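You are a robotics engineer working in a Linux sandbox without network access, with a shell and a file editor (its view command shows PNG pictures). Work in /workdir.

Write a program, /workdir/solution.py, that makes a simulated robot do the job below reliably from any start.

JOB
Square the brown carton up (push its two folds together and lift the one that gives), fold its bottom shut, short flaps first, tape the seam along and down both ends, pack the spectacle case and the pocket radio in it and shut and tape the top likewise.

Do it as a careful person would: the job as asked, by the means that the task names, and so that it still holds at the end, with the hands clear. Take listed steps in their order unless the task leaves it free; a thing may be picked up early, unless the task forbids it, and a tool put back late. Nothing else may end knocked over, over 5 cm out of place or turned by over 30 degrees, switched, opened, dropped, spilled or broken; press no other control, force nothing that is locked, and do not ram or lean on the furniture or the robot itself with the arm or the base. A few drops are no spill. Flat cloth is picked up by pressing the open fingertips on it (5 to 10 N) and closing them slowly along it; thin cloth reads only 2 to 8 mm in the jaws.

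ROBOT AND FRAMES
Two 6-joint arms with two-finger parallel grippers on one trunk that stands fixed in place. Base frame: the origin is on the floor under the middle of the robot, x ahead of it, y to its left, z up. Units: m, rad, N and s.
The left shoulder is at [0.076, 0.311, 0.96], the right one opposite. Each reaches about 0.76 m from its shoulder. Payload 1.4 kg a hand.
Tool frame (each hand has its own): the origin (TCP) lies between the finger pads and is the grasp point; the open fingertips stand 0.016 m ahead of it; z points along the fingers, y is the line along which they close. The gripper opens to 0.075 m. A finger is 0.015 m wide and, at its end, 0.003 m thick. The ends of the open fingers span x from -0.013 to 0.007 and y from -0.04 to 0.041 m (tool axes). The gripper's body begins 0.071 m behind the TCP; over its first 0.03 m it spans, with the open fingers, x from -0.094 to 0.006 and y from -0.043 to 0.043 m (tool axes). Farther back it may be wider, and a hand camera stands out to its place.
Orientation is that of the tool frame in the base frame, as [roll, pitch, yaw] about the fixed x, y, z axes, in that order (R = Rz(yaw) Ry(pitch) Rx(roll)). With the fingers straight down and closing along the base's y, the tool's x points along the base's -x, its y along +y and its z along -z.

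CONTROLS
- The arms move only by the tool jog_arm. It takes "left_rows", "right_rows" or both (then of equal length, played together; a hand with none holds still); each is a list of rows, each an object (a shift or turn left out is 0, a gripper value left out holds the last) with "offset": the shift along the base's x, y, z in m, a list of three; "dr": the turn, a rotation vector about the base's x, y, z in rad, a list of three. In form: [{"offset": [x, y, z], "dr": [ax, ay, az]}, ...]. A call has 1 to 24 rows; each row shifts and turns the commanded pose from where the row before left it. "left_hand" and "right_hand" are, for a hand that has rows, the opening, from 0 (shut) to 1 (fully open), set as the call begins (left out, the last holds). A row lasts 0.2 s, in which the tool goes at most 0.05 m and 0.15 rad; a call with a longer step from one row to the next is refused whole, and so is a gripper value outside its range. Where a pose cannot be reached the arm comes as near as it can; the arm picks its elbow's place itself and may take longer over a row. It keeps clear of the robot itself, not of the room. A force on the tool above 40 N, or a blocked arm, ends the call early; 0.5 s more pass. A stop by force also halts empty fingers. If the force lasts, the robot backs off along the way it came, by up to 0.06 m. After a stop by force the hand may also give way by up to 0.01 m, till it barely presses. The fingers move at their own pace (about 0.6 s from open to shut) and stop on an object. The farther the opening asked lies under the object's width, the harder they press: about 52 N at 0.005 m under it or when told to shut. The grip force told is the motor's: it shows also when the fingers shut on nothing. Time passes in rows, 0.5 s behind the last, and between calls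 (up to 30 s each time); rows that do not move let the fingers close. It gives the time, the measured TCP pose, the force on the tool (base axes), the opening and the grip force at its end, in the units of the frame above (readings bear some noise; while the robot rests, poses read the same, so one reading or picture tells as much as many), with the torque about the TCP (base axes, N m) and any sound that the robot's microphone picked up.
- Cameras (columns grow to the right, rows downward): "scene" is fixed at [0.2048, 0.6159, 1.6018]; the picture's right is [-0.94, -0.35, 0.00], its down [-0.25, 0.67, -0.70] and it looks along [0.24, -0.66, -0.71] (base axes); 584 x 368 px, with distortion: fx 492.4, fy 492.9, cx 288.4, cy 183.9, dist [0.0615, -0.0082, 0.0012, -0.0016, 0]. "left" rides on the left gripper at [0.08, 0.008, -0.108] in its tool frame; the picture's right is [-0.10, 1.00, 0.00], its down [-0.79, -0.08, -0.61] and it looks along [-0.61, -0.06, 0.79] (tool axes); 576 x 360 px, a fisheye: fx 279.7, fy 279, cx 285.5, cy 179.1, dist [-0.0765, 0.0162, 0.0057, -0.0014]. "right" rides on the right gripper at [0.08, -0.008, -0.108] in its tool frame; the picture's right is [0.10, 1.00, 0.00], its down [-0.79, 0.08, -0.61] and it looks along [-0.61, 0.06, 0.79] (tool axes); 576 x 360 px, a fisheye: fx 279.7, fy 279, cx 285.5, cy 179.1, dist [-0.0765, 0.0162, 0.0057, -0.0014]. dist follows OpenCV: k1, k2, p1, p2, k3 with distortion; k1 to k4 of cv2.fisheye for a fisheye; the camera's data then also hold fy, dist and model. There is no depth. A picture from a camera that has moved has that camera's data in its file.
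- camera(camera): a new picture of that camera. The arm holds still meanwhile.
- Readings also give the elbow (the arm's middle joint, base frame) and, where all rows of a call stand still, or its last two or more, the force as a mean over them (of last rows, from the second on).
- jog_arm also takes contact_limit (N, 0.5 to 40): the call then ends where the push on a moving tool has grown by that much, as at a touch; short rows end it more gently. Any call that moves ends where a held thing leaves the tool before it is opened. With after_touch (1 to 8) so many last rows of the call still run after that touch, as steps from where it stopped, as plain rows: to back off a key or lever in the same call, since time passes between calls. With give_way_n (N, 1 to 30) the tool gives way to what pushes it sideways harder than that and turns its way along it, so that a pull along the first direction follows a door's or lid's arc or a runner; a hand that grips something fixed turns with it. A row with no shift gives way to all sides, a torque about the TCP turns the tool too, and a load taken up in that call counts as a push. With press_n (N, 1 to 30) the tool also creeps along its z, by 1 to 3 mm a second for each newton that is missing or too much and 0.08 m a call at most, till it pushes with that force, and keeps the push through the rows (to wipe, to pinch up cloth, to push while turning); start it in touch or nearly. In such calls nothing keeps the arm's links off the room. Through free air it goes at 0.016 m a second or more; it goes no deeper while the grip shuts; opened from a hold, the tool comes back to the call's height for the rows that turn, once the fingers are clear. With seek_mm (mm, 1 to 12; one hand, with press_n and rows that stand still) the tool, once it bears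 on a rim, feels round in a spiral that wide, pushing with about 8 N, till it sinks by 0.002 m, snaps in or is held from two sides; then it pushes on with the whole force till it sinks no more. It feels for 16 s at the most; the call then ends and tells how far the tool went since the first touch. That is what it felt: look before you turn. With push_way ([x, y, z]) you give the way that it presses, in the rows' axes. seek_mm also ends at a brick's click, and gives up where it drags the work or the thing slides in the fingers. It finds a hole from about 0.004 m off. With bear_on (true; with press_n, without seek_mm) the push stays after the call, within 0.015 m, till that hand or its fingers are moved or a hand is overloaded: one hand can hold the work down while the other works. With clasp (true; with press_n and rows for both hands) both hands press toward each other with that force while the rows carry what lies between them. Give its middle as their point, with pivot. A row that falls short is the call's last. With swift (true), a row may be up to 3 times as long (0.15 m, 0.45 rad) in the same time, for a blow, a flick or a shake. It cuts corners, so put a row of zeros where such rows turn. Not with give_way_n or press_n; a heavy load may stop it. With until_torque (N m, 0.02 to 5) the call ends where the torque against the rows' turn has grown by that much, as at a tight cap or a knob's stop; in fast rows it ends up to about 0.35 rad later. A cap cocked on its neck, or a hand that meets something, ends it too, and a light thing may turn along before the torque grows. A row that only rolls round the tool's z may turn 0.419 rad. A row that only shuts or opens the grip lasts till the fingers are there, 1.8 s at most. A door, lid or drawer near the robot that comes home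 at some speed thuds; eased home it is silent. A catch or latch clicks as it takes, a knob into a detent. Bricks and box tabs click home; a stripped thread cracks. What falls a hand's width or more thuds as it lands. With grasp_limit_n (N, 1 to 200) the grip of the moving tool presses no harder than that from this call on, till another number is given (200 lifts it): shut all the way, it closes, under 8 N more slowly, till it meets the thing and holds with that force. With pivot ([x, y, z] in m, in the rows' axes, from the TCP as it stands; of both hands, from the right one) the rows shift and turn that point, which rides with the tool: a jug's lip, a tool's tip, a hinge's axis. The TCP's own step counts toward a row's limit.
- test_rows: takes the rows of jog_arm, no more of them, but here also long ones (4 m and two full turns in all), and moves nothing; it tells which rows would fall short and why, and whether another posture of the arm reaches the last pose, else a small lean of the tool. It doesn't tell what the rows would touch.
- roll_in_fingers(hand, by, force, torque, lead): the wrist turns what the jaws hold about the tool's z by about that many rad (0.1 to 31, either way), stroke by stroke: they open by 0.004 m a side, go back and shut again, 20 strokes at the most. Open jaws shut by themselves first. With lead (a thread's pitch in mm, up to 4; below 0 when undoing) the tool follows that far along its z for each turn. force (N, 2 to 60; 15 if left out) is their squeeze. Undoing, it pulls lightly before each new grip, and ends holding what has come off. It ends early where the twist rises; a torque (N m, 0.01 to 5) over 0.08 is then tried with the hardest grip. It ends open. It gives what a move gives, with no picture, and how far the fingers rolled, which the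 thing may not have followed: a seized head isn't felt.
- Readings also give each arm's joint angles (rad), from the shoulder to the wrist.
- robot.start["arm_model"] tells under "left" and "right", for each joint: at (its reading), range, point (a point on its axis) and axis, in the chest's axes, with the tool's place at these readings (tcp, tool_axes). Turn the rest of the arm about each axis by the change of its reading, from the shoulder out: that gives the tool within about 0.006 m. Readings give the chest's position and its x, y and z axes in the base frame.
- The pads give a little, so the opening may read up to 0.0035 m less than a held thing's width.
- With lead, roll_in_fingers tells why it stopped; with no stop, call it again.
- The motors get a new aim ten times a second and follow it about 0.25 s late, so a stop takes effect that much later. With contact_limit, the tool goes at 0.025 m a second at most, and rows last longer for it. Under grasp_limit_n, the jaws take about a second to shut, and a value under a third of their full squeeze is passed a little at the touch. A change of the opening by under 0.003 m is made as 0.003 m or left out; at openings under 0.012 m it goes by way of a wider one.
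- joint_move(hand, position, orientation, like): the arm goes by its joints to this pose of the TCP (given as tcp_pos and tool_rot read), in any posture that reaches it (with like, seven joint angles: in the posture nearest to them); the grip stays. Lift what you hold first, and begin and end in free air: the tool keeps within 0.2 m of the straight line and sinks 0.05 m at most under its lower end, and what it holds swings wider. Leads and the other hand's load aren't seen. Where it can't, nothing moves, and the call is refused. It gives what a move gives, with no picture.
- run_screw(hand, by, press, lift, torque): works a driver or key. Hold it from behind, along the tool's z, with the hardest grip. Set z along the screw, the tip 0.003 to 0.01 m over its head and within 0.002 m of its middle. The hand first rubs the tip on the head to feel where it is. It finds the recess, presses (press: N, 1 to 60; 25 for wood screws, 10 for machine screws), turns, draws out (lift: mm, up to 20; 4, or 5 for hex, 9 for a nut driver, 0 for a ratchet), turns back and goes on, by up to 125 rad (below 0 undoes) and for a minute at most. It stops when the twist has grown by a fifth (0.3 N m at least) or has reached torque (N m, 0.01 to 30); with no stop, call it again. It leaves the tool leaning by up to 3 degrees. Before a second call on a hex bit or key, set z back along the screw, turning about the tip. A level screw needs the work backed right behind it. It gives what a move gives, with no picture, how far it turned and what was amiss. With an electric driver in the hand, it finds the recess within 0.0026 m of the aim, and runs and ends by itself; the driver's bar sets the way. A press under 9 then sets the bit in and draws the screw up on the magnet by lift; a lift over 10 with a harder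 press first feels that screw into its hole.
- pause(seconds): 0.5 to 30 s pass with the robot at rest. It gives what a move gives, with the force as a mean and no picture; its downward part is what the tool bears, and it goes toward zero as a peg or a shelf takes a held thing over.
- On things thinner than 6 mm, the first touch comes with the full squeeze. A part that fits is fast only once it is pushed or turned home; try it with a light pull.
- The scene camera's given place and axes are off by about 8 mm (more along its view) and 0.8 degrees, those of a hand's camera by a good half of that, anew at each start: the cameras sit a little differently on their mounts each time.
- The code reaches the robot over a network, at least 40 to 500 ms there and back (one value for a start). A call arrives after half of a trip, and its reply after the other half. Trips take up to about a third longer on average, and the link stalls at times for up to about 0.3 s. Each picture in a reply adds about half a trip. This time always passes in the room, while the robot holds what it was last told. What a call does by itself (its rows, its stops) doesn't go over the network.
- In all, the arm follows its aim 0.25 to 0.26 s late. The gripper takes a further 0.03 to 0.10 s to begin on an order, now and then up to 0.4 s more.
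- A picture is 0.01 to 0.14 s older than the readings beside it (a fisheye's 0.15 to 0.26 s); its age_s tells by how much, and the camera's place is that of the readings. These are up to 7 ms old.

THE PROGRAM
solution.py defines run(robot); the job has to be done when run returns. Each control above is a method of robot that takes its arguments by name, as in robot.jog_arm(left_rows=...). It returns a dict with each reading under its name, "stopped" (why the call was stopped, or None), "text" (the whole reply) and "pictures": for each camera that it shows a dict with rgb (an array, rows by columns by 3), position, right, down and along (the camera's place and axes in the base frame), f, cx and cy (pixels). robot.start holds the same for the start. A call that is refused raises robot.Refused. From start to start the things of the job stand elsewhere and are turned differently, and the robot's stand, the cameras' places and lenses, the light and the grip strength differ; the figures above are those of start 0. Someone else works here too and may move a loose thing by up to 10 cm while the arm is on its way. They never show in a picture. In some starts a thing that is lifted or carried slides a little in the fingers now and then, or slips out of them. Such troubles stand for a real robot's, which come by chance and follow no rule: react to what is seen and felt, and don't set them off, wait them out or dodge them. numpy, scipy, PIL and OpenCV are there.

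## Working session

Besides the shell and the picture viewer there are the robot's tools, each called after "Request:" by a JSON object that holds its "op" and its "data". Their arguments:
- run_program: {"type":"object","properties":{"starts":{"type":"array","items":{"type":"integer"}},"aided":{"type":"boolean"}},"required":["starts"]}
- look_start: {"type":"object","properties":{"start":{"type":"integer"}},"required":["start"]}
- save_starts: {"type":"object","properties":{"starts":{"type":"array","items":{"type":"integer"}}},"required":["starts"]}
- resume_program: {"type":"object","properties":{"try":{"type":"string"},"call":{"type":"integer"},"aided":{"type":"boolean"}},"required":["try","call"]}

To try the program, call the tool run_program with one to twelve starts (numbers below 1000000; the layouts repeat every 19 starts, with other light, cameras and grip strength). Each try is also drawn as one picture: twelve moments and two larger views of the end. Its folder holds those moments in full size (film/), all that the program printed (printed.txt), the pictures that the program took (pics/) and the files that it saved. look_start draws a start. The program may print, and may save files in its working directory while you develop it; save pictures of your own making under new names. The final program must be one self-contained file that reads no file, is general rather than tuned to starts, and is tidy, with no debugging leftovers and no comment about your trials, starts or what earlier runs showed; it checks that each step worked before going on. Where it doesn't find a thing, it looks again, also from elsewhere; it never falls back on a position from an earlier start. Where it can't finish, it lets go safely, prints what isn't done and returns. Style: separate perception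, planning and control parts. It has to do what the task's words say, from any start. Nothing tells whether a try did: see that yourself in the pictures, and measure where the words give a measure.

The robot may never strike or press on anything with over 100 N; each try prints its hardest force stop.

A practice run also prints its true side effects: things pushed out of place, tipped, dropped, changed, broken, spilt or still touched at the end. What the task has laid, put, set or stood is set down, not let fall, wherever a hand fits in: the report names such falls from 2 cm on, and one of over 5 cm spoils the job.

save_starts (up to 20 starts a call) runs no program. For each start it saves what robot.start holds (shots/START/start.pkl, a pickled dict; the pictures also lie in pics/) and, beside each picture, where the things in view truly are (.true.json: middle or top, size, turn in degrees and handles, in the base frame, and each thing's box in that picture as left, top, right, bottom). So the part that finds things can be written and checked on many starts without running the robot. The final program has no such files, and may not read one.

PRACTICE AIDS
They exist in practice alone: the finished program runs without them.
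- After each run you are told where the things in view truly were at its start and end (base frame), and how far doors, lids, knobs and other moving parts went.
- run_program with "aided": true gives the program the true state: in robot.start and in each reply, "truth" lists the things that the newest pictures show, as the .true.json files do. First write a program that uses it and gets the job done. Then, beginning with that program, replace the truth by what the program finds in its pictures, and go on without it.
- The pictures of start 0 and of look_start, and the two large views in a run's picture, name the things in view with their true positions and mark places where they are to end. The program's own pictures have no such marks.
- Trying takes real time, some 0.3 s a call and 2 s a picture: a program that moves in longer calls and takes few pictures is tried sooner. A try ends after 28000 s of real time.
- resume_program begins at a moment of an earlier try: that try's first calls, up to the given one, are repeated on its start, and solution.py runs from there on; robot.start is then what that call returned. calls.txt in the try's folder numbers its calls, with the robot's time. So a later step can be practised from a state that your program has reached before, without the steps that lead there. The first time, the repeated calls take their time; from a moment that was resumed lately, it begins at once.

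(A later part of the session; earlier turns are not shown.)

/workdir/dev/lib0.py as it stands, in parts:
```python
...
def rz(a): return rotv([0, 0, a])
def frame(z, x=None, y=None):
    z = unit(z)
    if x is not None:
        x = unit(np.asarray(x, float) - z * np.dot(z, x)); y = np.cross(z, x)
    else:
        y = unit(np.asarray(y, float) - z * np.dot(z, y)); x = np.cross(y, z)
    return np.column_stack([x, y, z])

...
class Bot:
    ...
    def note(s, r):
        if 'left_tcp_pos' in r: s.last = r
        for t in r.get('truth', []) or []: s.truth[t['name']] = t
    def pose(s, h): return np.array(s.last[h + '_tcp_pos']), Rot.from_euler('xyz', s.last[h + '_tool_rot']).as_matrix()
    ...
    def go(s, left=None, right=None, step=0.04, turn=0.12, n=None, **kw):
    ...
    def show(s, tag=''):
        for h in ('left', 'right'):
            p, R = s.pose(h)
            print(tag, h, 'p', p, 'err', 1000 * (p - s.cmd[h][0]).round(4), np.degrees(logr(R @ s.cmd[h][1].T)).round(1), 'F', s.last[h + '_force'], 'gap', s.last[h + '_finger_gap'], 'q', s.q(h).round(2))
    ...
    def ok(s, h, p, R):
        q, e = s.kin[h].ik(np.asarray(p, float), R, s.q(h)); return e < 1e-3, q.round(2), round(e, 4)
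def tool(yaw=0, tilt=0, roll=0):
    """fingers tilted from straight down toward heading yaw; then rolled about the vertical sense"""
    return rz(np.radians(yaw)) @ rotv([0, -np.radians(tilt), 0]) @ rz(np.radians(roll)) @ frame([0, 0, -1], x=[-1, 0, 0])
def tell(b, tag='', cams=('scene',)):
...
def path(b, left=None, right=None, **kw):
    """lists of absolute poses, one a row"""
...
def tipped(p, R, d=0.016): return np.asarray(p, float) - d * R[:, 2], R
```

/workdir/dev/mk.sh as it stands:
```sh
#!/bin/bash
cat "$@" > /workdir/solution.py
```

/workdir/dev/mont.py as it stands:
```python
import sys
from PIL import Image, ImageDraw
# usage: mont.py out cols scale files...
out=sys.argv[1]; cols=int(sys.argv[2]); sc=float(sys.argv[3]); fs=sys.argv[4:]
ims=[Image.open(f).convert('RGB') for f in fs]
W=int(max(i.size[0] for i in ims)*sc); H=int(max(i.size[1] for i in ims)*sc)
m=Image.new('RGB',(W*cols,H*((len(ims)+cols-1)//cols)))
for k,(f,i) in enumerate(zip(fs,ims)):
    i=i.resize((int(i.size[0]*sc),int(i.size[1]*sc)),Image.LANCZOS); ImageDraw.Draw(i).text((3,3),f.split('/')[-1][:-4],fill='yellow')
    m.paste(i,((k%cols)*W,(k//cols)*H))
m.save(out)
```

Request:
{"op": "run_program", "data": {"starts": [11], "aided": true}}

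```text
start 11: the program ran to its end; ended at 32 s after 19 calls; force stops 0; side effects: carton left is still touched; picture: runs/004_start11/film.png
truly, at the start (base frame, m): brown carton middle [0.494, -0.051, 0.737], turned -87.0 degrees; spectacle case middle [0.577, 0.24, 0.757], turned 114.0 degrees; brown carton inside top [0.455, -0.053, 0.813], turned -87.0 degrees; pocket radio middle [0.546, 0.316, 0.77], turned -160.0 degrees; brown carton back bottom flap middle [0.418, -0.205, 0.746], turned to 0.0 degrees (shut 90.0, open 0.0); red tape gun middle [0.56, -0.484, 0.764], turned 4.0 degrees; brown carton back wall middle [0.502, -0.201, 0.746], turned to 178.0 degrees (shut 90.0, open 0.0); brown carton back top flap middle [0.586, -0.197, 0.746], turned to 0.0 degrees (shut 90.0, open 0.0)
truly, at the end (base frame, m): brown carton middle [0.493, -0.045, 0.737], turned -88.0 degrees; spectacle case middle [0.577, 0.24, 0.757], turned 114.0 degrees; brown carton inside top [0.454, -0.046, 0.813], turned -88.0 degrees; pocket radio middle [0.546, 0.316, 0.77], turned -160.0 degrees; brown carton left wall middle [0.492, -0.01, 0.743], turned to 2.0 degrees (shut 90.0, open 0.0); brown carton left bottom flap middle [0.412, -0.012, 0.743], turned to 0.0 degrees (shut 90.0, open 0.0); brown carton left top flap middle [0.572, -0.007, 0.743], turned to 0.0 degrees (shut 90.0, open 0.0); brown carton back wall middle [0.499, -0.194, 0.746], turned to 178.0 degrees (shut 90.0, open 0.0); brown carton front bottom flap middle [0.41, -0.048, 0.737], turned to 0.0 degrees (shut 90.0, open 0.0); brown carton front top flap middle [0.577, -0.042, 0.737], turned to 0.0 degrees (shut 90.0, open 0.0); brown carton right bottom flap middle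 [0.42, -0.232, 0.739], turned to -0.0 degrees (shut 90.0, open 0.0); brown carton back bottom flap middle [0.415, -0.197, 0.746], turned to 0.0 degrees (shut 90.0, open 0.0); brown carton back top flap middle [0.583, -0.191, 0.746], turned to 0.0 degrees (shut 90.0, open 0.0); lost property tray middle [0.562, 0.277, 0.742], turned 112.0 degrees; red tape gun middle [0.56, -0.484, 0.764], turned 4.0 degrees; carton leaflet middle [0.883, -0.101, 0.868], turned -109.0 degrees
truly, parts that move: brown carton back bottom flap turns from 90 (shut) to 0 (open) degrees: 0 at the start, 0 to 0 on the way, 0 at the end; brown carton back wall turns from 90 (shut) to 0 (open) degrees: 178 at the start, 178 to 178 on the way, 178 at the end; brown carton back top flap turns from 90 (shut) to 0 (open) degrees: 0 at the start, 0 to 0 on the way, 0 at the end; brown carton left wall turns from 90 (shut) to 0 (open) degrees: 2 at the start, 2 to 2 on the way, 2 at the end; brown carton left bottom flap turns from 90 (shut) to 0 (open) degrees: 0 at the start, 0 to 0 on the way, 0 at the end; brown carton left top flap turns from 90 (shut) to 0 (open) degrees: 0 at the start, 0 to 0 on the way, 0 at the end; brown carton front bottom flap turns from 90 (shut) to 0 (open) degrees: 0 at the start, 0 to 0 on the way, 0 at the end; brown carton front top flap turns from 90 (shut) to 0 (open) degrees: 0 at the start, 0 to 0 on the way, 0 at the end
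(np.True_, array([ 0.44,  0.79,  1.77,  0.03,  1.28, -0.43]), np.float64(0.0))
(np.True_, array([-0.06,  0.75,  1.78,  0.24,  1.34, -0.54]), np.float64(0.0))
(np.True_, array([ 0.42,  0.59,  1.44,  0.68,  1.53, -0.09]), np.float64(0.0))
down left p [0.4824 0.0969 0.7536] err [1.  0.6 5.5] [-0.  -0.5  0.4] F [-0.8, 0.0, 1.4] gap 0.0 q [ 0.38  0.74  1.84  0.02  1.26 -0.49]
down right p [ 0.5046 -0.3383  0.7539] err [ 1.6 -0.3  4.4] [-0.  -0.1 -0.2] F [0.1, -0.7, 0.6] gap 0.0 q [-0.13  0.75  1.75  0.28  1.31 -0.6 ]
[down] t=5 c=[0.494, -0.051, 0.737] yaw=-87.0 tilt=0 lw=2 kw=178 lbf=0 ltf=0 kbf=0 ktf=0 fbf=0 ftf=0 rw=2 rbf=-0 F [-0.8, 0.0, 1.4] [0.1, -0.7, 0.6]
push left p [0.4836 0.0747 0.7533] err [0.6 8.3 5.2] [ 1.2 -0.3  1. ] F [-5.2, 5.0, 5.4] gap 0.0 q [ 0.44  0.77  1.78  0.04  1.31 -0.44]
push right p [ 0.5038 -0.3127  0.7518] err [ 2.6 -9.7  2.3] [-1.3 -0.3 -0.6] F [1.3, -2.4, 2.5] gap 0.0 q [-0.06  0.74  1.78  0.24  1.36 -0.53]
[push] t=8 c=[0.494, -0.047, 0.737] yaw=-87.0 tilt=0 rw=2 lw=2 rbf=-0 kw=178 lbf=0 ltf=0 kbf=0 ktf=0 fbf=0 ftf=0 F [-5.2, 5.0, 5.4] [1.3, -2.4, 2.5]
[arc10] t=10 c=[0.493, -0.043, 0.737] yaw=-88.0 tilt=0 rw=2 lw=2 rbf=-0 kw=178 lbf=0 ltf=0 kbf=0 ktf=0 fbf=0 ftf=0 F [-1.7, 1.5, 2.2] [-0.1, 0.0, -1.8]
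[arc30] t=12 c=[0.493, -0.043, 0.737] yaw=-88.0 tilt=0 lw=2 rw=2 kw=178 lbf=0 rbf=-0 ltf=0 kbf=0 ktf=0 fbf=0 ftf=0 F [-1.0, 1.2, 2.0] [-0.2, -0.1, -1.2]
[arc60] t=15 c=[0.493, -0.043, 0.737] yaw=-88.0 tilt=0 lw=2 lbf=0 ltf=0 kw=178 rw=2 rbf=-0 fbf=0 kbf=0 ftf=0 ktf=0 F [-1.8, 1.1, 2.4] [0.2, -0.6, -0.2]
[arc90] t=17 c=[0.493, -0.044, 0.737] yaw=-88.0 tilt=0 lw=2 lbf=0 ltf=0 kw=178 fbf=0 ftf=0 rw=2 kbf=0 ktf=0 rbf=-0 F [-0.8, 1.7, 1.7] [-2.5, -1.2, -0.9]
 left p [0.4848 0.073  0.7538] err [1.8 6.6 5.7] [ 0.9 -0.5  0.8] F [-0.8, 1.7, 1.7] gap 0.0 q [ 0.44  0.77  1.78  0.04  1.3  -0.44]
 right p [ 0.4941 -0.1632  0.8843] err [ 0.3 -1.  -0.2] [ 0.1 -0.2  0.1] F [-2.5, -1.2, -0.9] gap 0.0 q [ 0.29  0.52  1.56  0.63  1.47 -0.21]
[released] t=20 c=[0.493, -0.044, 0.737] yaw=-88.0 tilt=0 lw=2 lbf=0 ltf=0 rw=2 kw=178 fbf=0 ftf=0 rbf=-0 kbf=0 ktf=0 F [-1.1, 1.8, 1.6] [1.4, 0.2, -0.2]
[10s] t=20 c=[0.493, -0.045, 0.737] yaw=-88.0 tilt=0 lw=2 lbf=0 ltf=0 rw=2 kw=178 fbf=0 ftf=0 rbf=-0 kbf=0 ktf=0 F [-1.1, 1.8, 1.6] [1.4, 0.2, -0.2]
```

```bash
cd /workdir/runs/004_start11; python3 /workdir/dev/mont.py /workdir/pics/a.png 3 1 $(ls pics/*.png | grep -v 000_ | head -6)
```

```text
(no output)
```

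View /workdir/pics/a.png

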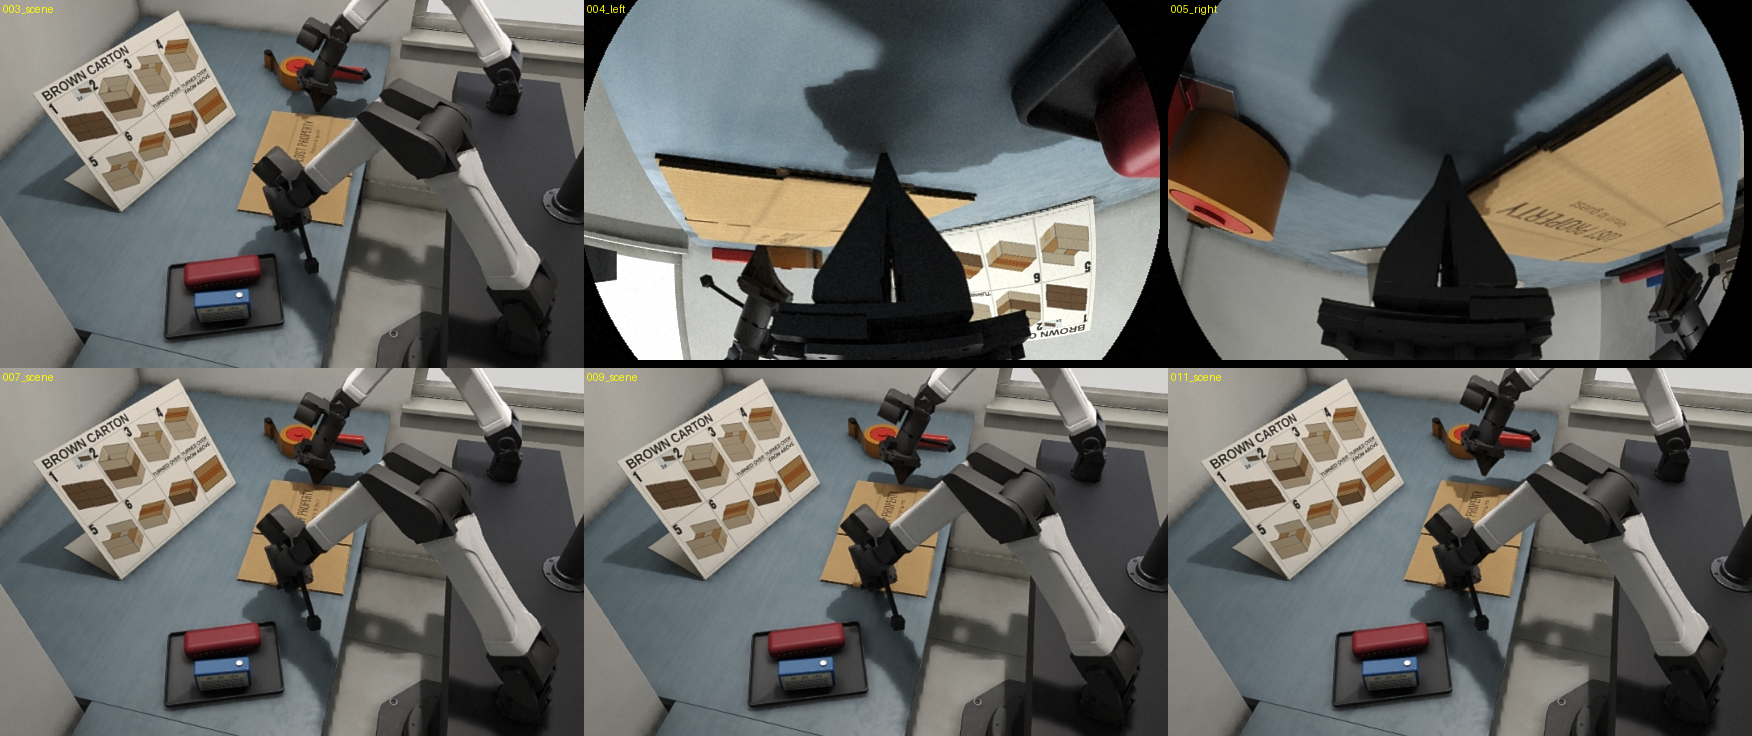

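```bash
cd /workdir/dev && cat > e3.py <<'EOF'
def run(robot):
    b = Bot(robot)
    c = b.truth['brown carton']; C = np.array(c['centre']); C[2]=0.735
    u = rz(np.radians(c['yaw']))[:,0]; up=np.array([0,0,1.])
    Lf = C - 0.110*u; Cr = C+0.108*u; Rf = Cr+0.146*u
    RL = tool(-65, 40); RR = frame(-u*0.6-up*0.8+np.array([0.15,0,0]), x=[-1,0,0])
    # lower finger tip
    sgn = -1 if RR[2,1]>0 else 1
    def low(p,R=RR): return np.asarray(p)-R@np.array([-0.003,sgn*0.039,0.016]), R
    for h,t in (('left',tipped(Lf,RL)),('right',low(Rf)),('right',low(Cr+0.13*up-0.06*u))): print(b.ok(h,*t))
    b.go(left=tipped(Lf-0.03*u+0.06*up,RL), right=low(Rf+0.02*u+0.06*up), left_hand=0, right_hand=1)
    b.go(left=tipped(Lf-0.03*u-0.005*up,RL), right=low(Rf+0.02*u-0.006*up), step=0.015)
    tell(b,'down',('scene','left','right'))
    b.go(left=tipped(Lf+0.005*u-0.005*up,RL), right=low(Rf-0.025*u-0.004*up), step=0.01); b.show('push')
    tell(b,'push',('scene','right'))
    def arc(a, r=0.12): return low(Cr + r*(np.cos(np.radians(a))*u+np.sin(np.radians(a))*up))
    for a0,a1 in ((0,10),(10,30),(30,60),(60,90)):
        path(b, right=[arc(a) for a in np.linspace(a0,a1,7)[1:]]); tell(b,f'arc{a1}')
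    b.show()
    b.go(right=(b.cmd['right'][0]+0.08*u,None),step=0.01); tell(b,'released')
    b.note(robot.pause(seconds=10)); tell(b,'10s')
EOF
./mk.sh lib0.py e3.py
```

```text
(no output)
```

Request:
{"op": "run_program", "data": {"starts": [11], "aided": true}}

```text
start 11: the program ran to its end; ended at 32 s after 20 calls; force stops 0; side effects: carton right is still touched; carton left is still touched; picture: runs/005_start11/film.png
truly, at the start (base frame, m): brown carton middle [0.494, -0.051, 0.737], turned -87.0 degrees; spectacle case middle [0.577, 0.24, 0.757], turned 114.0 degrees; brown carton inside top [0.455, -0.053, 0.813], turned -87.0 degrees; pocket radio middle [0.546, 0.316, 0.77], turned -160.0 degrees; brown carton back bottom flap middle [0.418, -0.205, 0.746], turned to 0.0 degrees (shut 90.0, open 0.0); red tape gun middle [0.56, -0.484, 0.764], turned 4.0 degrees; brown carton back wall middle [0.502, -0.201, 0.746], turned to 178.0 degrees (shut 90.0, open 0.0); brown carton back top flap middle [0.586, -0.197, 0.746], turned to 0.0 degrees (shut 90.0, open 0.0)
truly, at the end (base frame, m): brown carton middle [0.492, -0.041, 0.784], turned -89.0 degrees; spectacle case middle [0.577, 0.24, 0.757], turned 114.0 degrees; brown carton inside top [0.452, -0.008, 0.853], turned -89.0 degrees; pocket radio middle [0.546, 0.316, 0.77], turned -160.0 degrees; brown carton right wall middle [0.495, -0.206, 0.867], turned to 2.0 degrees (shut 90.0, open 0.0); brown carton back wall middle [0.494, -0.172, 0.858], turned to 178.0 degrees (shut 90.0, open 0.0); brown carton left wall middle [0.491, -0.006, 0.775], turned to 2.0 degrees (shut 90.0, open 0.0); brown carton right bottom flap middle [0.415, -0.207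, 0.867], turned to -0.0 degrees (shut 90.0, open 0.0); brown carton back top flap middle [0.578, -0.17, 0.858], turned to 0.0 degrees (shut 90.0, open 0.0); brown carton back bottom flap middle [0.41, -0.173, 0.858], turned to 0.0 degrees (shut 90.0, open 0.0); brown carton left top flap middle [0.571, -0.005, 0.775], turned to 0.0 degrees (shut 90.0, open 0.0); brown carton left bottom flap middle [0.412, -0.007, 0.775], turned to 0.0 degrees (shut 90.0, open 0.0); brown carton front top flap middle [0.576, -0.039, 0.784], turned to 0.0 degrees (shut 90.0, open 0.0); brown carton front bottom flap middle [0.408, -0.042, 0.784], turned to -0.0 degrees (shut 90.0, open 0.0); lost property tray middle [0.562, 0.277, 0.742], turned 112.0 degrees; red tape gun middle [0.56, -0.484, 0.764], turned 4.0 degrees
truly, parts that move: brown carton back bottom flap turns from 90 (shut) to 0 (open) degrees: 0 at the start, 0 to 0 on the way, 0 at the end; brown carton back wall turns from 90 (shut) to 0 (open) degrees: 178 at the start, 178 to 178 on the way, 178 at the end; brown carton back top flap turns from 90 (shut) to 0 (open) degrees: 0 at the start, 0 to 0 on the way, 0 at the end; brown carton left wall turns from 90 (shut) to 0 (open) degrees: 2 at the start, 2 to 2 on the way, 2 at the end; brown carton left bottom flap turns from 90 (shut) to 0 (open) degrees: 0 at the start, 0 to 0 on the way, 0 at the end; brown carton left top flap turns from 90 (shut) to 0 (open) degrees: 0 at the start, 0 to 0 on the way, 0 at the end; brown carton front bottom flap turns from 90 (shut) to 0 (open) degrees: 0 at the start, 0 to 0 on the way, -0 at the end; brown carton front top flap turns from 90 (shut) to 0 (open) degrees: 0 at the start, 0 to 0 on the way, 0 at the end
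(np.True_, array([ 0.4 ,  0.8 ,  1.8 , -0.01,  1.12, -0.61]), np.float64(0.0))
(np.True_, array([-0.18,  1.04,  1.23,  0.86,  0.92, -0.14]), np.float64(0.0))
(np.True_, array([0.26, 0.75, 1.24, 0.82, 0.99, 0.4 ]), np.float64(0.0))
[down] t=5 c=[0.494, -0.051, 0.737] yaw=-87.0 tilt=0 kw=178 lw=2 kbf=0 ktf=0 lbf=0 ltf=0 fbf=0 ftf=0 rw=2 rbf=-0 rtf=-0 F [-1.9, 1.8, 7.3] [-0.4, -2.3, 3.8]
push left p [0.4899 0.0757 0.7532] err [ 5.7 12.5 10.9] [ 1.2 -0.6  1.6] F [-5.2, 6.9, 7.0] gap 0.0 q [ 0.39  0.78  1.79  0.    1.16 -0.6 ]
push right p [ 0.5085 -0.2739  0.7731] err [  7.4 -16.1   6.3] [-2.3 -1.6 -0.8] F [5.1, -5.7, 3.2] gap 0.0751 q [-0.15  1.    1.28  0.78  0.96 -0.09]
[push] t=8 c=[0.494, -0.041, 0.737] yaw=-87.0 tilt=0 rw=2 lw=2 kw=178 rtf=-0 rbf=-0 ltf=0 lbf=0 ktf=0 kbf=0 ftf=0 fbf=0 F [-5.2, 6.9, 7.0] [5.1, -5.7, 3.2]
[arc10] t=11 c=[0.493, -0.041, 0.739] yaw=-88.0 tilt=1 rw=2 lw=2 kw=178 rtf=-0 rbf=-0 ltf=0 lbf=0 ktf=0 kbf=0 ftf=0 fbf=0 F [-4.1, 6.1, 6.7] [-4.1, -3.7, -1.2]
[arc30] t=13 c=[0.493, -0.04, 0.755] yaw=-88.0 tilt=10 rw=2 kw=178 lw=2 rtf=-0 rbf=-0 ktf=0 ltf=0 kbf=0 lbf=0 ftf=0 fbf=0 F [-2.4, 4.0, 4.5] [0.4, -2.5, -1.9]
[arc60] t=16 c=[0.493, -0.035, 0.782] yaw=-89.0 tilt=24 rw=2 kw=178 rtf=-0 lw=2 rbf=-0 ktf=0 kbf=0 ltf=0 lbf=0 ftf=0 fbf=0 F [-1.9, 3.3, 3.4] [3.2, -0.6, 0.6]
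[arc90] t=18 c=[0.496, -0.025, 0.79] yaw=-89.0 tilt=29 rw=2 kw=178 rtf=-0 lw=2 rbf=-0 ktf=0 kbf=0 ltf=0 lbf=0 ftf=0 fbf=0 F [-3.8, 6.4, 8.0] [2.2, -12.2, 6.3]
 left p [0.4964 0.0784 0.7533] err [12.2 15.2 11. ] [ 1.6 -2.   2.4] F [-3.8, 6.4, 8.0] gap 0.0 q [ 0.39  0.78  1.79 -0.02  1.17 -0.6 ]
 right p [ 0.5045 -0.1805  0.8928] err [  9.7 -43.6   2. ] [-5.5 -1.8 -2.9] F [2.2, -12.2, 6.3] gap 0.0751 q [0.06 0.72 1.27 0.91 1.05 0.2 ]
[released] t=21 c=[0.492, -0.04, 0.784] yaw=-89.0 tilt=26 rw=2 kw=178 lw=2 rtf=-0 rbf=-0 ktf=0 kbf=0 ltf=0 lbf=0 ftf=0 fbf=0 F [-1.9, 2.1, 3.5] [-3.4, 0.3, -0.3]
[10s] t=32 c=[0.492, -0.041, 0.784] yaw=-89.0 tilt=26 rw=2 kw=178 lw=2 rtf=-0 rbf=-0 ktf=0 kbf=0 ltf=0 lbf=0 ftf=0 fbf=-0 F [-2.0, 3.0, 3.8] [-1.2, -0.8, -0.8]
```

```bash
cd /workdir/dev && cat > e3.py <<'EOF'
def run(robot):
    b = Bot(robot)
    c = b.truth['brown carton']; C = np.array(c['centre']); C[2]=0.735
    u = rz(np.radians(c['yaw']))[:,0]; up=np.array([0,0,1.])
    Lf = C - 0.110*u; Cr = C+0.108*u; Rf = Cr+0.146*u
    RL = tool(-80, 40); RR = frame(-u*0.6-up*0.8+np.array([0.05,0,0]), x=[-1,0,0])
    sgn = -1 if RR[2,1]>0 else 1
    def low(p,R=RR): return np.asarray(p)-R@np.array([-0.003,sgn*0.039,0.016]), R
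    b.go(left=tipped(Lf-0.03*u+0.06*up,RL), right=low(Rf+0.02*u+0.06*up), left_hand=0, right_hand=1)
    b.go(left=tipped(Lf-0.03*u-0.005*up,RL), right=low(Rf+0.02*u-0.006*up), step=0.015)
    for d in (0.02,0.035,0.05,0.065,0.08,0.095,0.11):
        b.go(left=tipped(Lf+d*0.8*u-0.012*up,RL), right=low(Rf-d*u-0.0*up), step=0.005)
        s=tell(b,f'push{d}',('scene',)); print(b.pose('left')[0],b.pose('right')[0])
        if s['brown carton back wall']['now']<170: break
    tell(b,'',('left','right'))
EOF
./mk.sh lib0.py e3.py
```

```text
(no output)
```

Request:
{"op": "run_program", "data": {"starts": [11], "aided": true}}

```text
start 11: the program ran to its end; ended at 20 s after 18 calls; force stops 0; side effects: carton right is still touched; carton left is still touched; picture: runs/006_start11/film.png
truly, at the start (base frame, m): brown carton middle [0.494, -0.051, 0.737], turned -87.0 degrees; spectacle case middle [0.577, 0.24, 0.757], turned 114.0 degrees; brown carton inside top [0.455, -0.053, 0.813], turned -87.0 degrees; pocket radio middle [0.546, 0.316, 0.77], turned -160.0 degrees; brown carton back bottom flap middle [0.418, -0.205, 0.746], turned to 0.0 degrees (shut 90.0, open 0.0); red tape gun middle [0.56, -0.484, 0.764], turned 4.0 degrees; brown carton back wall middle [0.502, -0.201, 0.746], turned to 178.0 degrees (shut 90.0, open 0.0); brown carton back top flap middle [0.586, -0.197, 0.746], turned to 0.0 degrees (shut 90.0, open 0.0)
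truly, at the end (base frame, m): brown carton middle [0.501, -0.042, 0.737], turned -88.0 degrees; spectacle case middle [0.577, 0.24, 0.757], turned 114.0 degrees; brown carton inside top [0.461, -0.043, 0.814], turned -88.0 degrees; pocket radio middle [0.546, 0.316, 0.77], turned -160.0 degrees; brown carton back wall middle [0.505, -0.191, 0.746], turned to 178.0 degrees (shut 90.0, open 0.0); brown carton left wall middle [0.5, -0.007, 0.743], turned to 2.1 degrees (shut 90.0, open 0.0); brown carton right bottom flap middle [0.426, -0.229, 0.74], turned to -0.0 degrees (shut 90.0, open 0.0); brown carton left top flap middle [0.58, -0.004, 0.743], turned to 0.0 degrees (shut 90.0, open 0.0); brown carton back top flap middle [0.589, -0.189, 0.746], turned to 0.0 degrees (shut 90.0, open 0.0); brown carton back bottom flap middle [0.421, -0.194, 0.746], turned to 0.0 degrees (shut 90.0, open 0.0); brown carton left bottom flap middle [0.42, -0.009, 0.743], turned to 0.0 degrees (shut 90.0, open 0.0); brown carton front top flap middle [0.585, -0.039, 0.737], turned to 0.0 degrees (shut 90.0, open 0.0); brown carton front bottom flap middle [0.417, -0.044, 0.737], turned to 0.0 degrees (shut 90.0, open 0.0); lost property tray middle [0.562, 0.277, 0.742], turned 112.0 degrees; red tape gun middle [0.56, -0.484, 0.764], turned 4.0 degrees; carton leaflet middle [0.883, -0.101, 0.868], turned -109.0 degrees
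truly, parts that move: brown carton back bottom flap turns from 90 (shut) to 0 (open) degrees: 0 at the start, 0 to 0 on the way, 0 at the end; brown carton back wall turns from 90 (shut) to 0 (open) degrees: 178 at the start, 178 to 178 on the way, 178 at the end; brown carton back top flap turns from 90 (shut) to 0 (open) degrees: 0 at the start, 0 to 0 on the way, 0 at the end; brown carton left wall turns from 90 (shut) to 0 (open) degrees: 2 at the start, 2 to 2.1 on the way, 2.1 at the end; brown carton left bottom flap turns from 90 (shut) to 0 (open) degrees: 0 at the start, 0 to 0 on the way, 0 at the end; brown carton left top flap turns from 90 (shut) to 0 (open) degrees: 0 at the start, 0 to 0 on the way, 0 at the end; brown carton front bottom flap turns from 90 (shut) to 0 (open) degrees: 0 at the start, 0 to 0 on the way, 0 at the end; brown carton front top flap turns from 90 (shut) to 0 (open) degrees: 0 at the start, 0 to 0 on the way, 0 at the end
[push0.02] t=8 c=[0.495, -0.041, 0.737] yaw=-87.0 tilt=0 lw=2 kw=178 ltf=0 ktf=0 kbf=0 lbf=0 ftf=0 fbf=0 F [-8.0, 9.5, 11.6] [2.2, -3.2, 2.6]
[0.4982 0.0754 0.753 ] [ 0.5075 -0.2746  0.7732]
[push0.035] t=10 c=[0.495, -0.041, 0.737] yaw=-87.0 tilt=0 kw=178 lw=2 ltf=0 ktf=0 kbf=0 lbf=0 ftf=0 fbf=0 F [-4.2, 10.1, 10.5] [2.5, -7.1, 3.6]
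[0.4986 0.0735 0.7536] [ 0.5074 -0.2722  0.7721]
[push0.05] t=11 c=[0.495, -0.041, 0.737] yaw=-87.0 tilt=0 kw=178 lw=2 ltf=0 ktf=0 kbf=0 lbf=0 ftf=0 fbf=0 F [-4.6, 13.0, 13.7] [1.1, -8.9, 3.8]
[0.4988 0.0726 0.7533] [ 0.5078 -0.2704  0.7708]
[push0.065] t=13 c=[0.5, -0.042, 0.737] yaw=-88.0 tilt=0 kw=178 lw=2 ltf=0 ktf=0 kbf=0 lbf=0 ftf=0 fbf=0 F [-5.1, 15.1, 12.9] [0.6, -11.9, 4.4]
[0.5048 0.0705 0.7537] [ 0.5081 -0.2684  0.7694]
[push0.08] t=15 c=[0.5, -0.042, 0.737] yaw=-88.0 tilt=0 kw=178 lw=2 ltf=0 ktf=0 kbf=0 lbf=0 ftf=0 fbf=0 F [-5.6, 17.1, 14.8] [-1.7, -14.2, 5.3]
[0.5051 0.0694 0.7538] [ 0.5083 -0.266   0.7681]
[push0.095] t=17 c=[0.5, -0.042, 0.737] yaw=-88.0 tilt=0 kw=178 lw=2 ltf=0 ktf=0 kbf=0 lbf=0 ftf=0 fbf=0 F [-6.4, 18.8, 17.4] [0.0, -17.0, 6.3]
[0.5052 0.0679 0.754 ] [ 0.5086 -0.2638  0.7665]
[push0.11] t=19 c=[0.501, -0.042, 0.737] yaw=-88.0 tilt=0 kw=178 lw=2 ltf=0 ktf=0 kbf=0 lbf=0 ftf=0 fbf=0 F [-9.6, 21.6, 20.8] [-1.0, -18.8, 4.3]
[0.5056 0.0668 0.7541] [ 0.509  -0.2615  0.7651]
[] t=19 c=[0.501, -0.042, 0.737] yaw=-88.0 tilt=0 kw=178 lw=2 ltf=0 ktf=0 kbf=0 lbf=0 ftf=0 fbf=0 rbf=-0 F [-9.6, 21.6, 20.8] [-1.0, -18.8, 4.3]
```

```bash
cd /workdir/runs/006_start11; ls pics/*.png | tail -3; python3 - <<'EOF'
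from PIL import Image
import glob
a=Image.open('/workdir/runs/004_start11/pics/004_left.png').crop((60,120,400,240)).resize((1700,600),Image.LANCZOS)
b=Image.open('/workdir/runs/006_start11/pics/005_right.png').crop((120,40,460,220)).resize((1700,900),Image.LANCZOS)
import numpy as np
m=Image.new('RGB',(1700,1500)); m.paste(a,(0,0)); m.paste(b,(0,600))
m=Image.fromarray((255*(np.array(m)/255.)**0.6).astype('uint8')); m.save('/workdir/pics/a.png')
EOF
ls pics
```

```text
pics/017_scene.png
pics/018_left.png
pics/019_right.png
000_left.json
000_left.png
000_right.json
000_right.png
000_scene.json
000_scene.png
005_scene.json
005_scene.png
007_scene.json
007_scene.png
009_scene.json
009_scene.png
011_scene.json
011_scene.png
013_scene.json
013_scene.png
015_scene.json
015_scene.png
017_scene.json
017_scene.png
018_left.json
018_left.png
019_right.json
019_right.pngTraceback (most recent call last):
  File "<stdin>", line 4, in <module>
    fp = builtins.open(filename, "rb")
FileNotFoundError: [Errno 2] No such file or directory: '/workdir/runs/006_start11/pics/005_right.png'
```

```bash
cd /workdir/runs; python3 - <<'EOF'
from PIL import Image
import glob
a=Image.open('/workdir/runs/004_start11/pics/004_left.png').crop((60,120,400,240)).resize((1360,480),Image.LANCZOS)
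b=Image.open('/workdir/runs/004_start11/pics/005_right.png').crop((236,40,576,220)).resize((1360,720),Image.LANCZOS)
import numpy as np
m=Image.new('RGB',(1360,1200)); m.paste(a,(0,0)); m.paste(b,(0,480))
m=Image.fromarray((255*(np.array(m)/255.)**0.6).astype('uint8')); m.save('/workdir/pics/a.png')
EOF
```

```text
(no output)
```

View /workdir/pics/a.png

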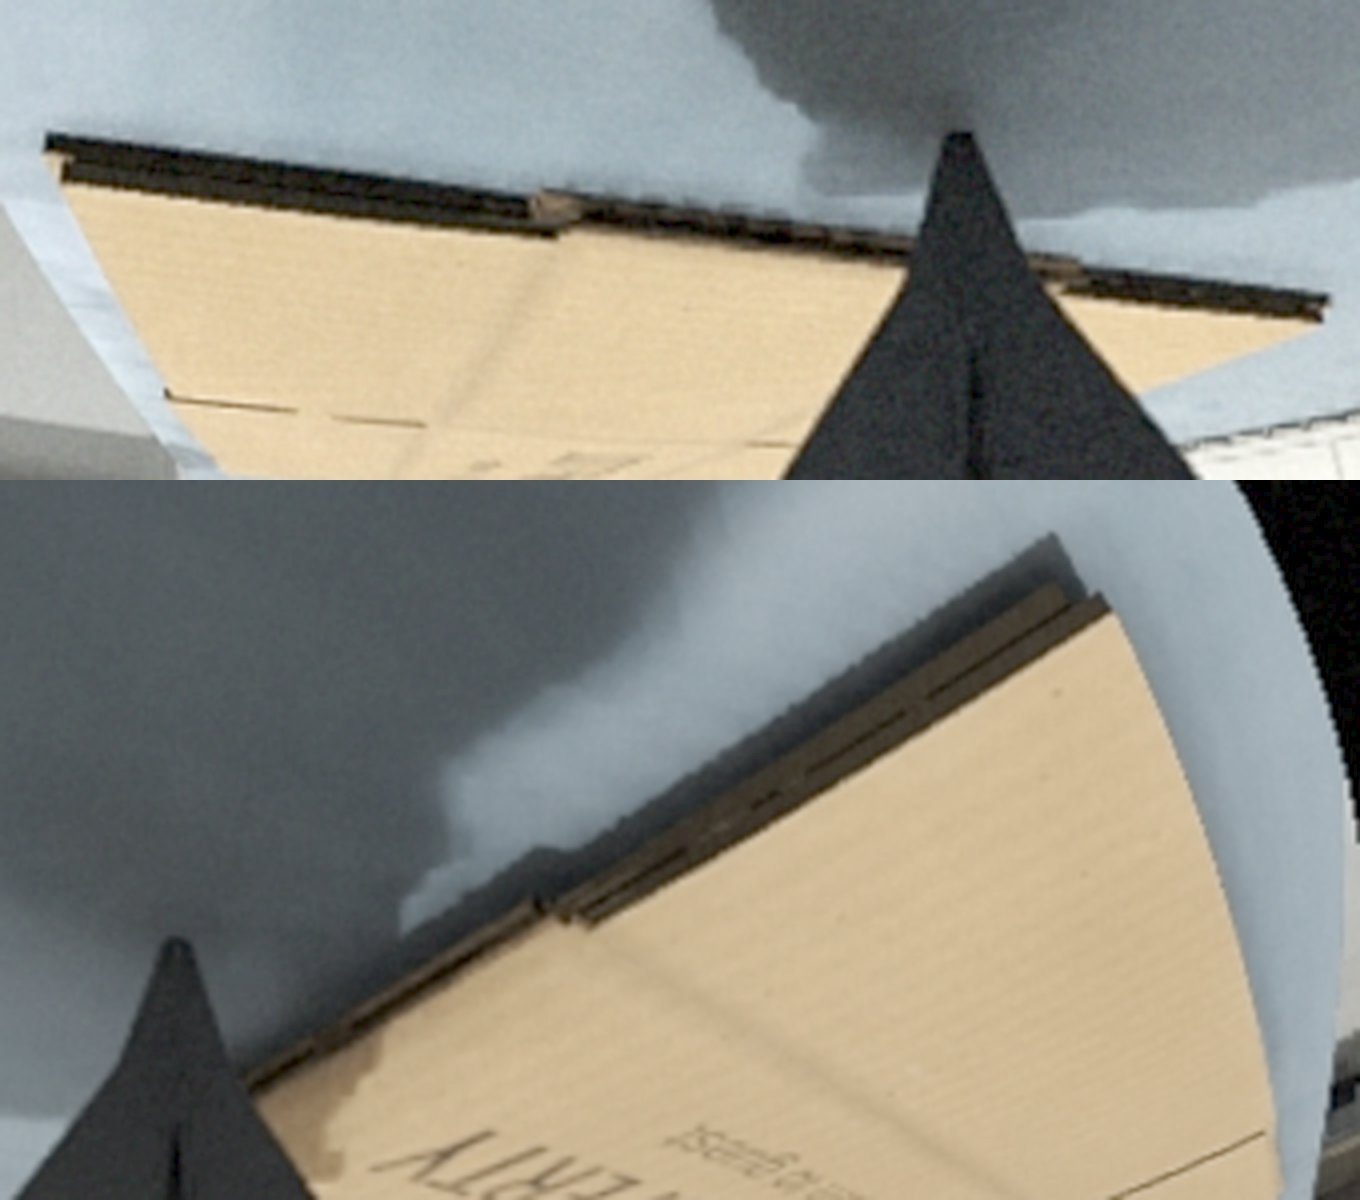

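```bash
cd /workdir/dev && python3 -c "import mujoco" ; cat > e3.py <<'EOF'
def run(robot):
    b = Bot(robot)
    for name,(la,ra) in (('over/ramp',(0,20)),('vert/vert',(18,5)),('over/over',(0,-1))):
        c = b.truth['brown carton']; C = np.array(c['centre']); C[2]=0.735
        u = rz(np.radians(c['yaw']))[:,0]; up=np.array([0,0,1.]); f=np.cross(up,u)
        Lf = C - 0.110*u; Cr = C+0.110*u; Rf = Cr+0.15*u
        RL = frame(-up+0.5*f+np.tan(np.radians(la))*u, x=-f)
        if ra==20:
            RR = frame(-up+0.3*f-np.tan(np.radians(ra))*u, x=-u)
        elif ra==5:
            RR = frame(-up+0.3*f-np.tan(np.radians(ra))*u, x=-u)
        else: RR = frame(-up+0.3*f, x=-f)
        print(name, b.ok('left',*tipped(Lf,RL)), b.ok('right',*tipped(Rf,RR)))
        b.go(left=tipped(Lf-0.03*u+0.06*up,RL), right=tipped(Rf+0.03*u+0.06*up,RR), left_hand=0, right_hand=0)
        b.go(left=tipped(Lf-0.03*u-0.005*up,RL), right=tipped(Rf+0.03*u-0.005*up,RR), step=0.015)
        d=0.075
        b.go(left=tipped(Lf+d*0.8*u-0.012*up,RL), right=tipped(Rf-d*u-0.005*up,RR), step=0.008)
        s=tell(b,f'push',('scene',))
        for h in (0.012,0.025,0.04):
            b.go(right=tipped(Rf-d*u+h*up,RR), step=0.004)
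            s=tell(b,f'lift{h}',('scene',))
            if s['brown carton back wall']['now']<170: break
        if s['brown carton back wall']['now']<170: break
        b.go(left=tipped(Lf-0.03*u+0.0*up,RL), right=tipped(Rf+0.03*u+0.0*up,RR), step=0.01)
        b.go(left=tipped(Lf-0.03*u+0.06*up,RL), right=tipped(Rf+0.03*u+0.06*up,RR))
        tell(b,'off')
    tell(b,'',('left','right'))
EOF
./mk.sh lib0.py e3.py
```

```text
(no output)
```

Request:
{"op": "run_program", "data": {"starts": [8], "aided": true}}

```text
start 8: the program ran to its end; ended at 50 s after 41 calls; force stops 0; side effects: none; picture: runs/007_start8/film.png
truly, at the start (base frame, m): brown carton middle [0.479, 0.015, 0.737], turned -93.0 degrees; spectacle case middle [0.58, 0.296, 0.757], turned -105.0 degrees; brown carton inside top [0.44, 0.017, 0.813], turned -93.0 degrees; pocket radio middle [0.556, 0.218, 0.77], turned -19.0 degrees; red tape gun middle [0.519, -0.489, 0.764], turned -15.0 degrees; brown carton right bottom flap middle [0.391, -0.166, 0.739], turned to -0.0 degrees (shut 90.0, open 0.0); brown carton back bottom flap middle [0.389, -0.131, 0.746], turned to 0.0 degrees (shut 90.0, open 0.0); brown carton back wall middle [0.473, -0.135, 0.746], turned to 178.0 degrees (shut 90.0, open 0.0); brown carton back top flap middle [0.556, -0.138, 0.746], turned to 0.0 degrees (shut 90.0, open 0.0)
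truly, at the end (base frame, m): brown carton middle [0.48, 0.102, 0.737], turned -99.0 degrees; spectacle case middle [0.602, 0.311, 0.757], turned -100.0 degrees; brown carton inside top [0.441, 0.108, 0.813], turned -99.0 degrees; pocket radio middle [0.586, 0.233, 0.77], turned -16.0 degrees; brown carton left wall middle [0.486, 0.136, 0.743], turned to 2.0 degrees (shut 90.0, open 0.0); brown carton left bottom flap middle [0.407, 0.15, 0.743], turned to 0.1 degrees (shut 90.0, open 0.0); brown carton left top flap middle [0.565, 0.123, 0.743], turned to 0.1 degrees (shut 90.0, open 0.0); brown carton front bottom flap middle [0.398, 0.116, 0.737], turned to 0.0 degrees (shut 90.0, open 0.0); lost property tray middle [0.595, 0.274, 0.742], turned -102.0 degrees; brown carton front top flap middle [0.563, 0.088, 0.737], turned to 0.0 degrees (shut 90.0, open 0.0); brown carton right wall middle [0.45, -0.081, 0.739], turned to 2.0 degrees (shut 90.0, open 0.0); brown carton right top flap middle [0.529, -0.094, 0.739], turned to 0.1 degrees (shut 90.0, open 0.0); brown carton back wall middle [0.456, -0.046, 0.746], turned to 178.0 degrees (shut 90.0, open 0.0); brown carton back top flap middle [0.538, -0.06, 0.746], turned to 0.3 degrees (shut 90.0, open 0.0); brown carton right bottom flap middle [0.371, -0.068, 0.739], turned to -0.1 degrees (shut 90.0, open 0.0); brown carton back bottom flap middle [0.373, -0.032, 0.746], turned to 0.3 degrees (shut 90.0, open 0.0)
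truly, parts that move: brown carton right bottom flap turns from 90 (shut) to 0 (open) degrees: -0 at the start, -0.1 to -0 on the way, -0.1 at the end; brown carton back bottom flap turns from 90 (shut) to 0 (open) degrees: 0 at the start, 0 to 0.3 on the way, 0.3 at the end; brown carton back wall turns from 90 (shut) to 0 (open) degrees: 178 at the start, 178 to 178 on the way, 178 at the end; brown carton back top flap turns from 90 (shut) to 0 (open) degrees: 0 at the start, 0 to 0.3 on the way, 0.3 at the end; brown carton left wall turns from 90 (shut) to 0 (open) degrees: 2 at the start, 2 to 2 on the way, 2 at the end; brown carton left bottom flap turns from 90 (shut) to 0 (open) degrees: 0 at the start, 0 to 0.1 on the way, 0.1 at the end; brown carton left top flap turns from 90 (shut) to 0 (open) degrees: 0 at the start, 0 to 0.1 on the way, 0.1 at the end; brown carton front bottom flap turns from 90 (shut) to 0 (open) degrees: 0 at the start, 0 to 0 on the way, 0 at the end
46, 0.737] yaw=-90.0 tilt=0 lw=2 lbf=0 ltf=0 rbf=-0 kw=178 fbf=0 ftf=0 kbf=0 ktf=0 F [-2.3, 12.0, 9.9] [1.5, -9.2, -2.9]
[lift0.025] t=12 c=[0.483, 0.046, 0.74] yaw=-90.0 tilt=2 lw=2 lbf=0 ltf=0 rbf=-0 kw=178 fbf=0 ftf=0 kbf=0 ktf=0 F [-1.7, 12.8, 9.5] [0.7, -10.4, -1.3]
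[lift0.04] t=13 c=[0.482, 0.046, 0.744] yaw=-91.0 tilt=4 lw=2 lbf=0 ltf=0 rbf=-0 kw=178 fbf=0 ftf=0 kbf=0 ktf=0 F [-2.0, 12.3, 8.5] [2.4, -7.7, -2.7]
[off] t=17 c=[0.48, 0.044, 0.737] yaw=-92.0 tilt=0 lw=2 lbf=0 ltf=0 fbf=-0 ftf=-0 rbf=-0 kw=178 kbf=0 ktf=0 F [-0.5, -0.3, -1.1] [-0.4, -0.7, 0.4]
vert/vert (np.True_, array([ 0.22,  0.71,  1.94, -0.01,  1.38,  0.31]), np.float64(0.0)) (np.True_, array([0.08, 0.64, 2.06, 0.14, 1.52, 1.68]), np.float64(0.0))
[push] t=24 c=[0.487, 0.071, 0.737] yaw=-92.0 tilt=0 lw=2 lbf=0 rbf=-0 kw=178 ltf=0 fbf=0 ktf=0 kbf=0 ftf=0 F [-8.7, 15.8, 19.8] [-4.8, -10.3, 9.2]
[lift0.012] t=25 c=[0.486, 0.071, 0.737] yaw=-93.0 tilt=0 lw=2 lbf=0 rbf=-0 kw=178 ltf=0 fbf=0 ktf=0 kbf=0 ftf=0 F [-9.2, 15.9, 20.9] [2.9, -9.3, -2.4]
[lift0.025] t=27 c=[0.485, 0.071, 0.74] yaw=-93.0 tilt=2 lw=2 lbf=0 rbf=-0 kw=178 ltf=0 fbf=0 ktf=0 kbf=0 ftf=0 F [-7.4, 15.4, 21.9] [0.8, -7.9, -0.1]
[lift0.04] t=28 c=[0.484, 0.071, 0.745] yaw=-94.0 tilt=4 lw=2 lbf=0 rbf=-0 kw=178 ltf=0 fbf=0 ktf=0 kbf=0 ftf=0 F [-6.6, 15.4, 19.9] [3.7, -8.3, -2.0]
[off] t=32 c=[0.484, 0.06, 0.737] yaw=-93.0 tilt=0 lw=2 lbf=0 ltf=0 fbf=-0 rbf=-0 kw=178 ftf=0 ktf=0 kbf=0 F [0.2, -0.1, -1.4] [-0.8, -0.5, -2.1]
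over/over (np.True_, array([0.32, 0.72, 1.86, 0.12, 1.69, 0.24]), np.float64(0.0)) (np.True_, array([0.25, 0.74, 1.76, 0.36, 1.66, 0.29]), np.float64(0.0))
[push] t=41 c=[0.489, 0.076, 0.737] yaw=-95.0 tilt=0 lw=2 ltf=0 lbf=0 rbf=-0 kw=178 fbf=0 kbf=0 ktf=0 F [0.1, 5.4, 8.3] [-1.3, -9.9, 4.9]
[lift0.012] t=43 c=[0.486, 0.078, 0.737] yaw=-97.0 tilt=0 lw=2 ltf=0 lbf=0 rbf=-0 kw=178 fbf=0 kbf=0 ktf=0 F [-0.1, 6.3, 7.0] [-1.6, -8.2, 0.5]
[lift0.025] t=44 c=[0.485, 0.079, 0.739] yaw=-98.0 tilt=1 lw=2 ltf=0 lbf=0 rbf=-0 kw=178 fbf=0 kbf=0 ktf=0 F [-2.1, 7.2, 12.0] [-1.6, -8.9, -2.0]
[lift0.04] t=46 c=[0.486, 0.08, 0.744] yaw=-98.0 tilt=4 lw=2 ltf=0 lbf=0 rbf=-0 kw=178 fbf=0 kbf=0 ktf=0 F [-1.0, 7.3, 13.1] [0.5, -7.3, -2.0]
[off] t=50 c=[0.48, 0.102, 0.737] yaw=-99.0 tilt=0 lw=2 lbf=0 ltf=0 fbf=0 kw=178 ktf=0 rbf=-0 kbf=0 F [-0.1, -1.3, -1.3] [-2.1, -1.1, -1.3]
[] t=50 c=[0.48, 0.102, 0.737] yaw=-99.0 tilt=0 lw=2 lbf=0 ltf=0 fbf=0 ftf=0 kw=178 ktf=0 rbf=-0 kbf=0 rw=2 rtf=0 F [-0.1, -1.3, -1.3] [-2.1, -1.1, -1.3]
```

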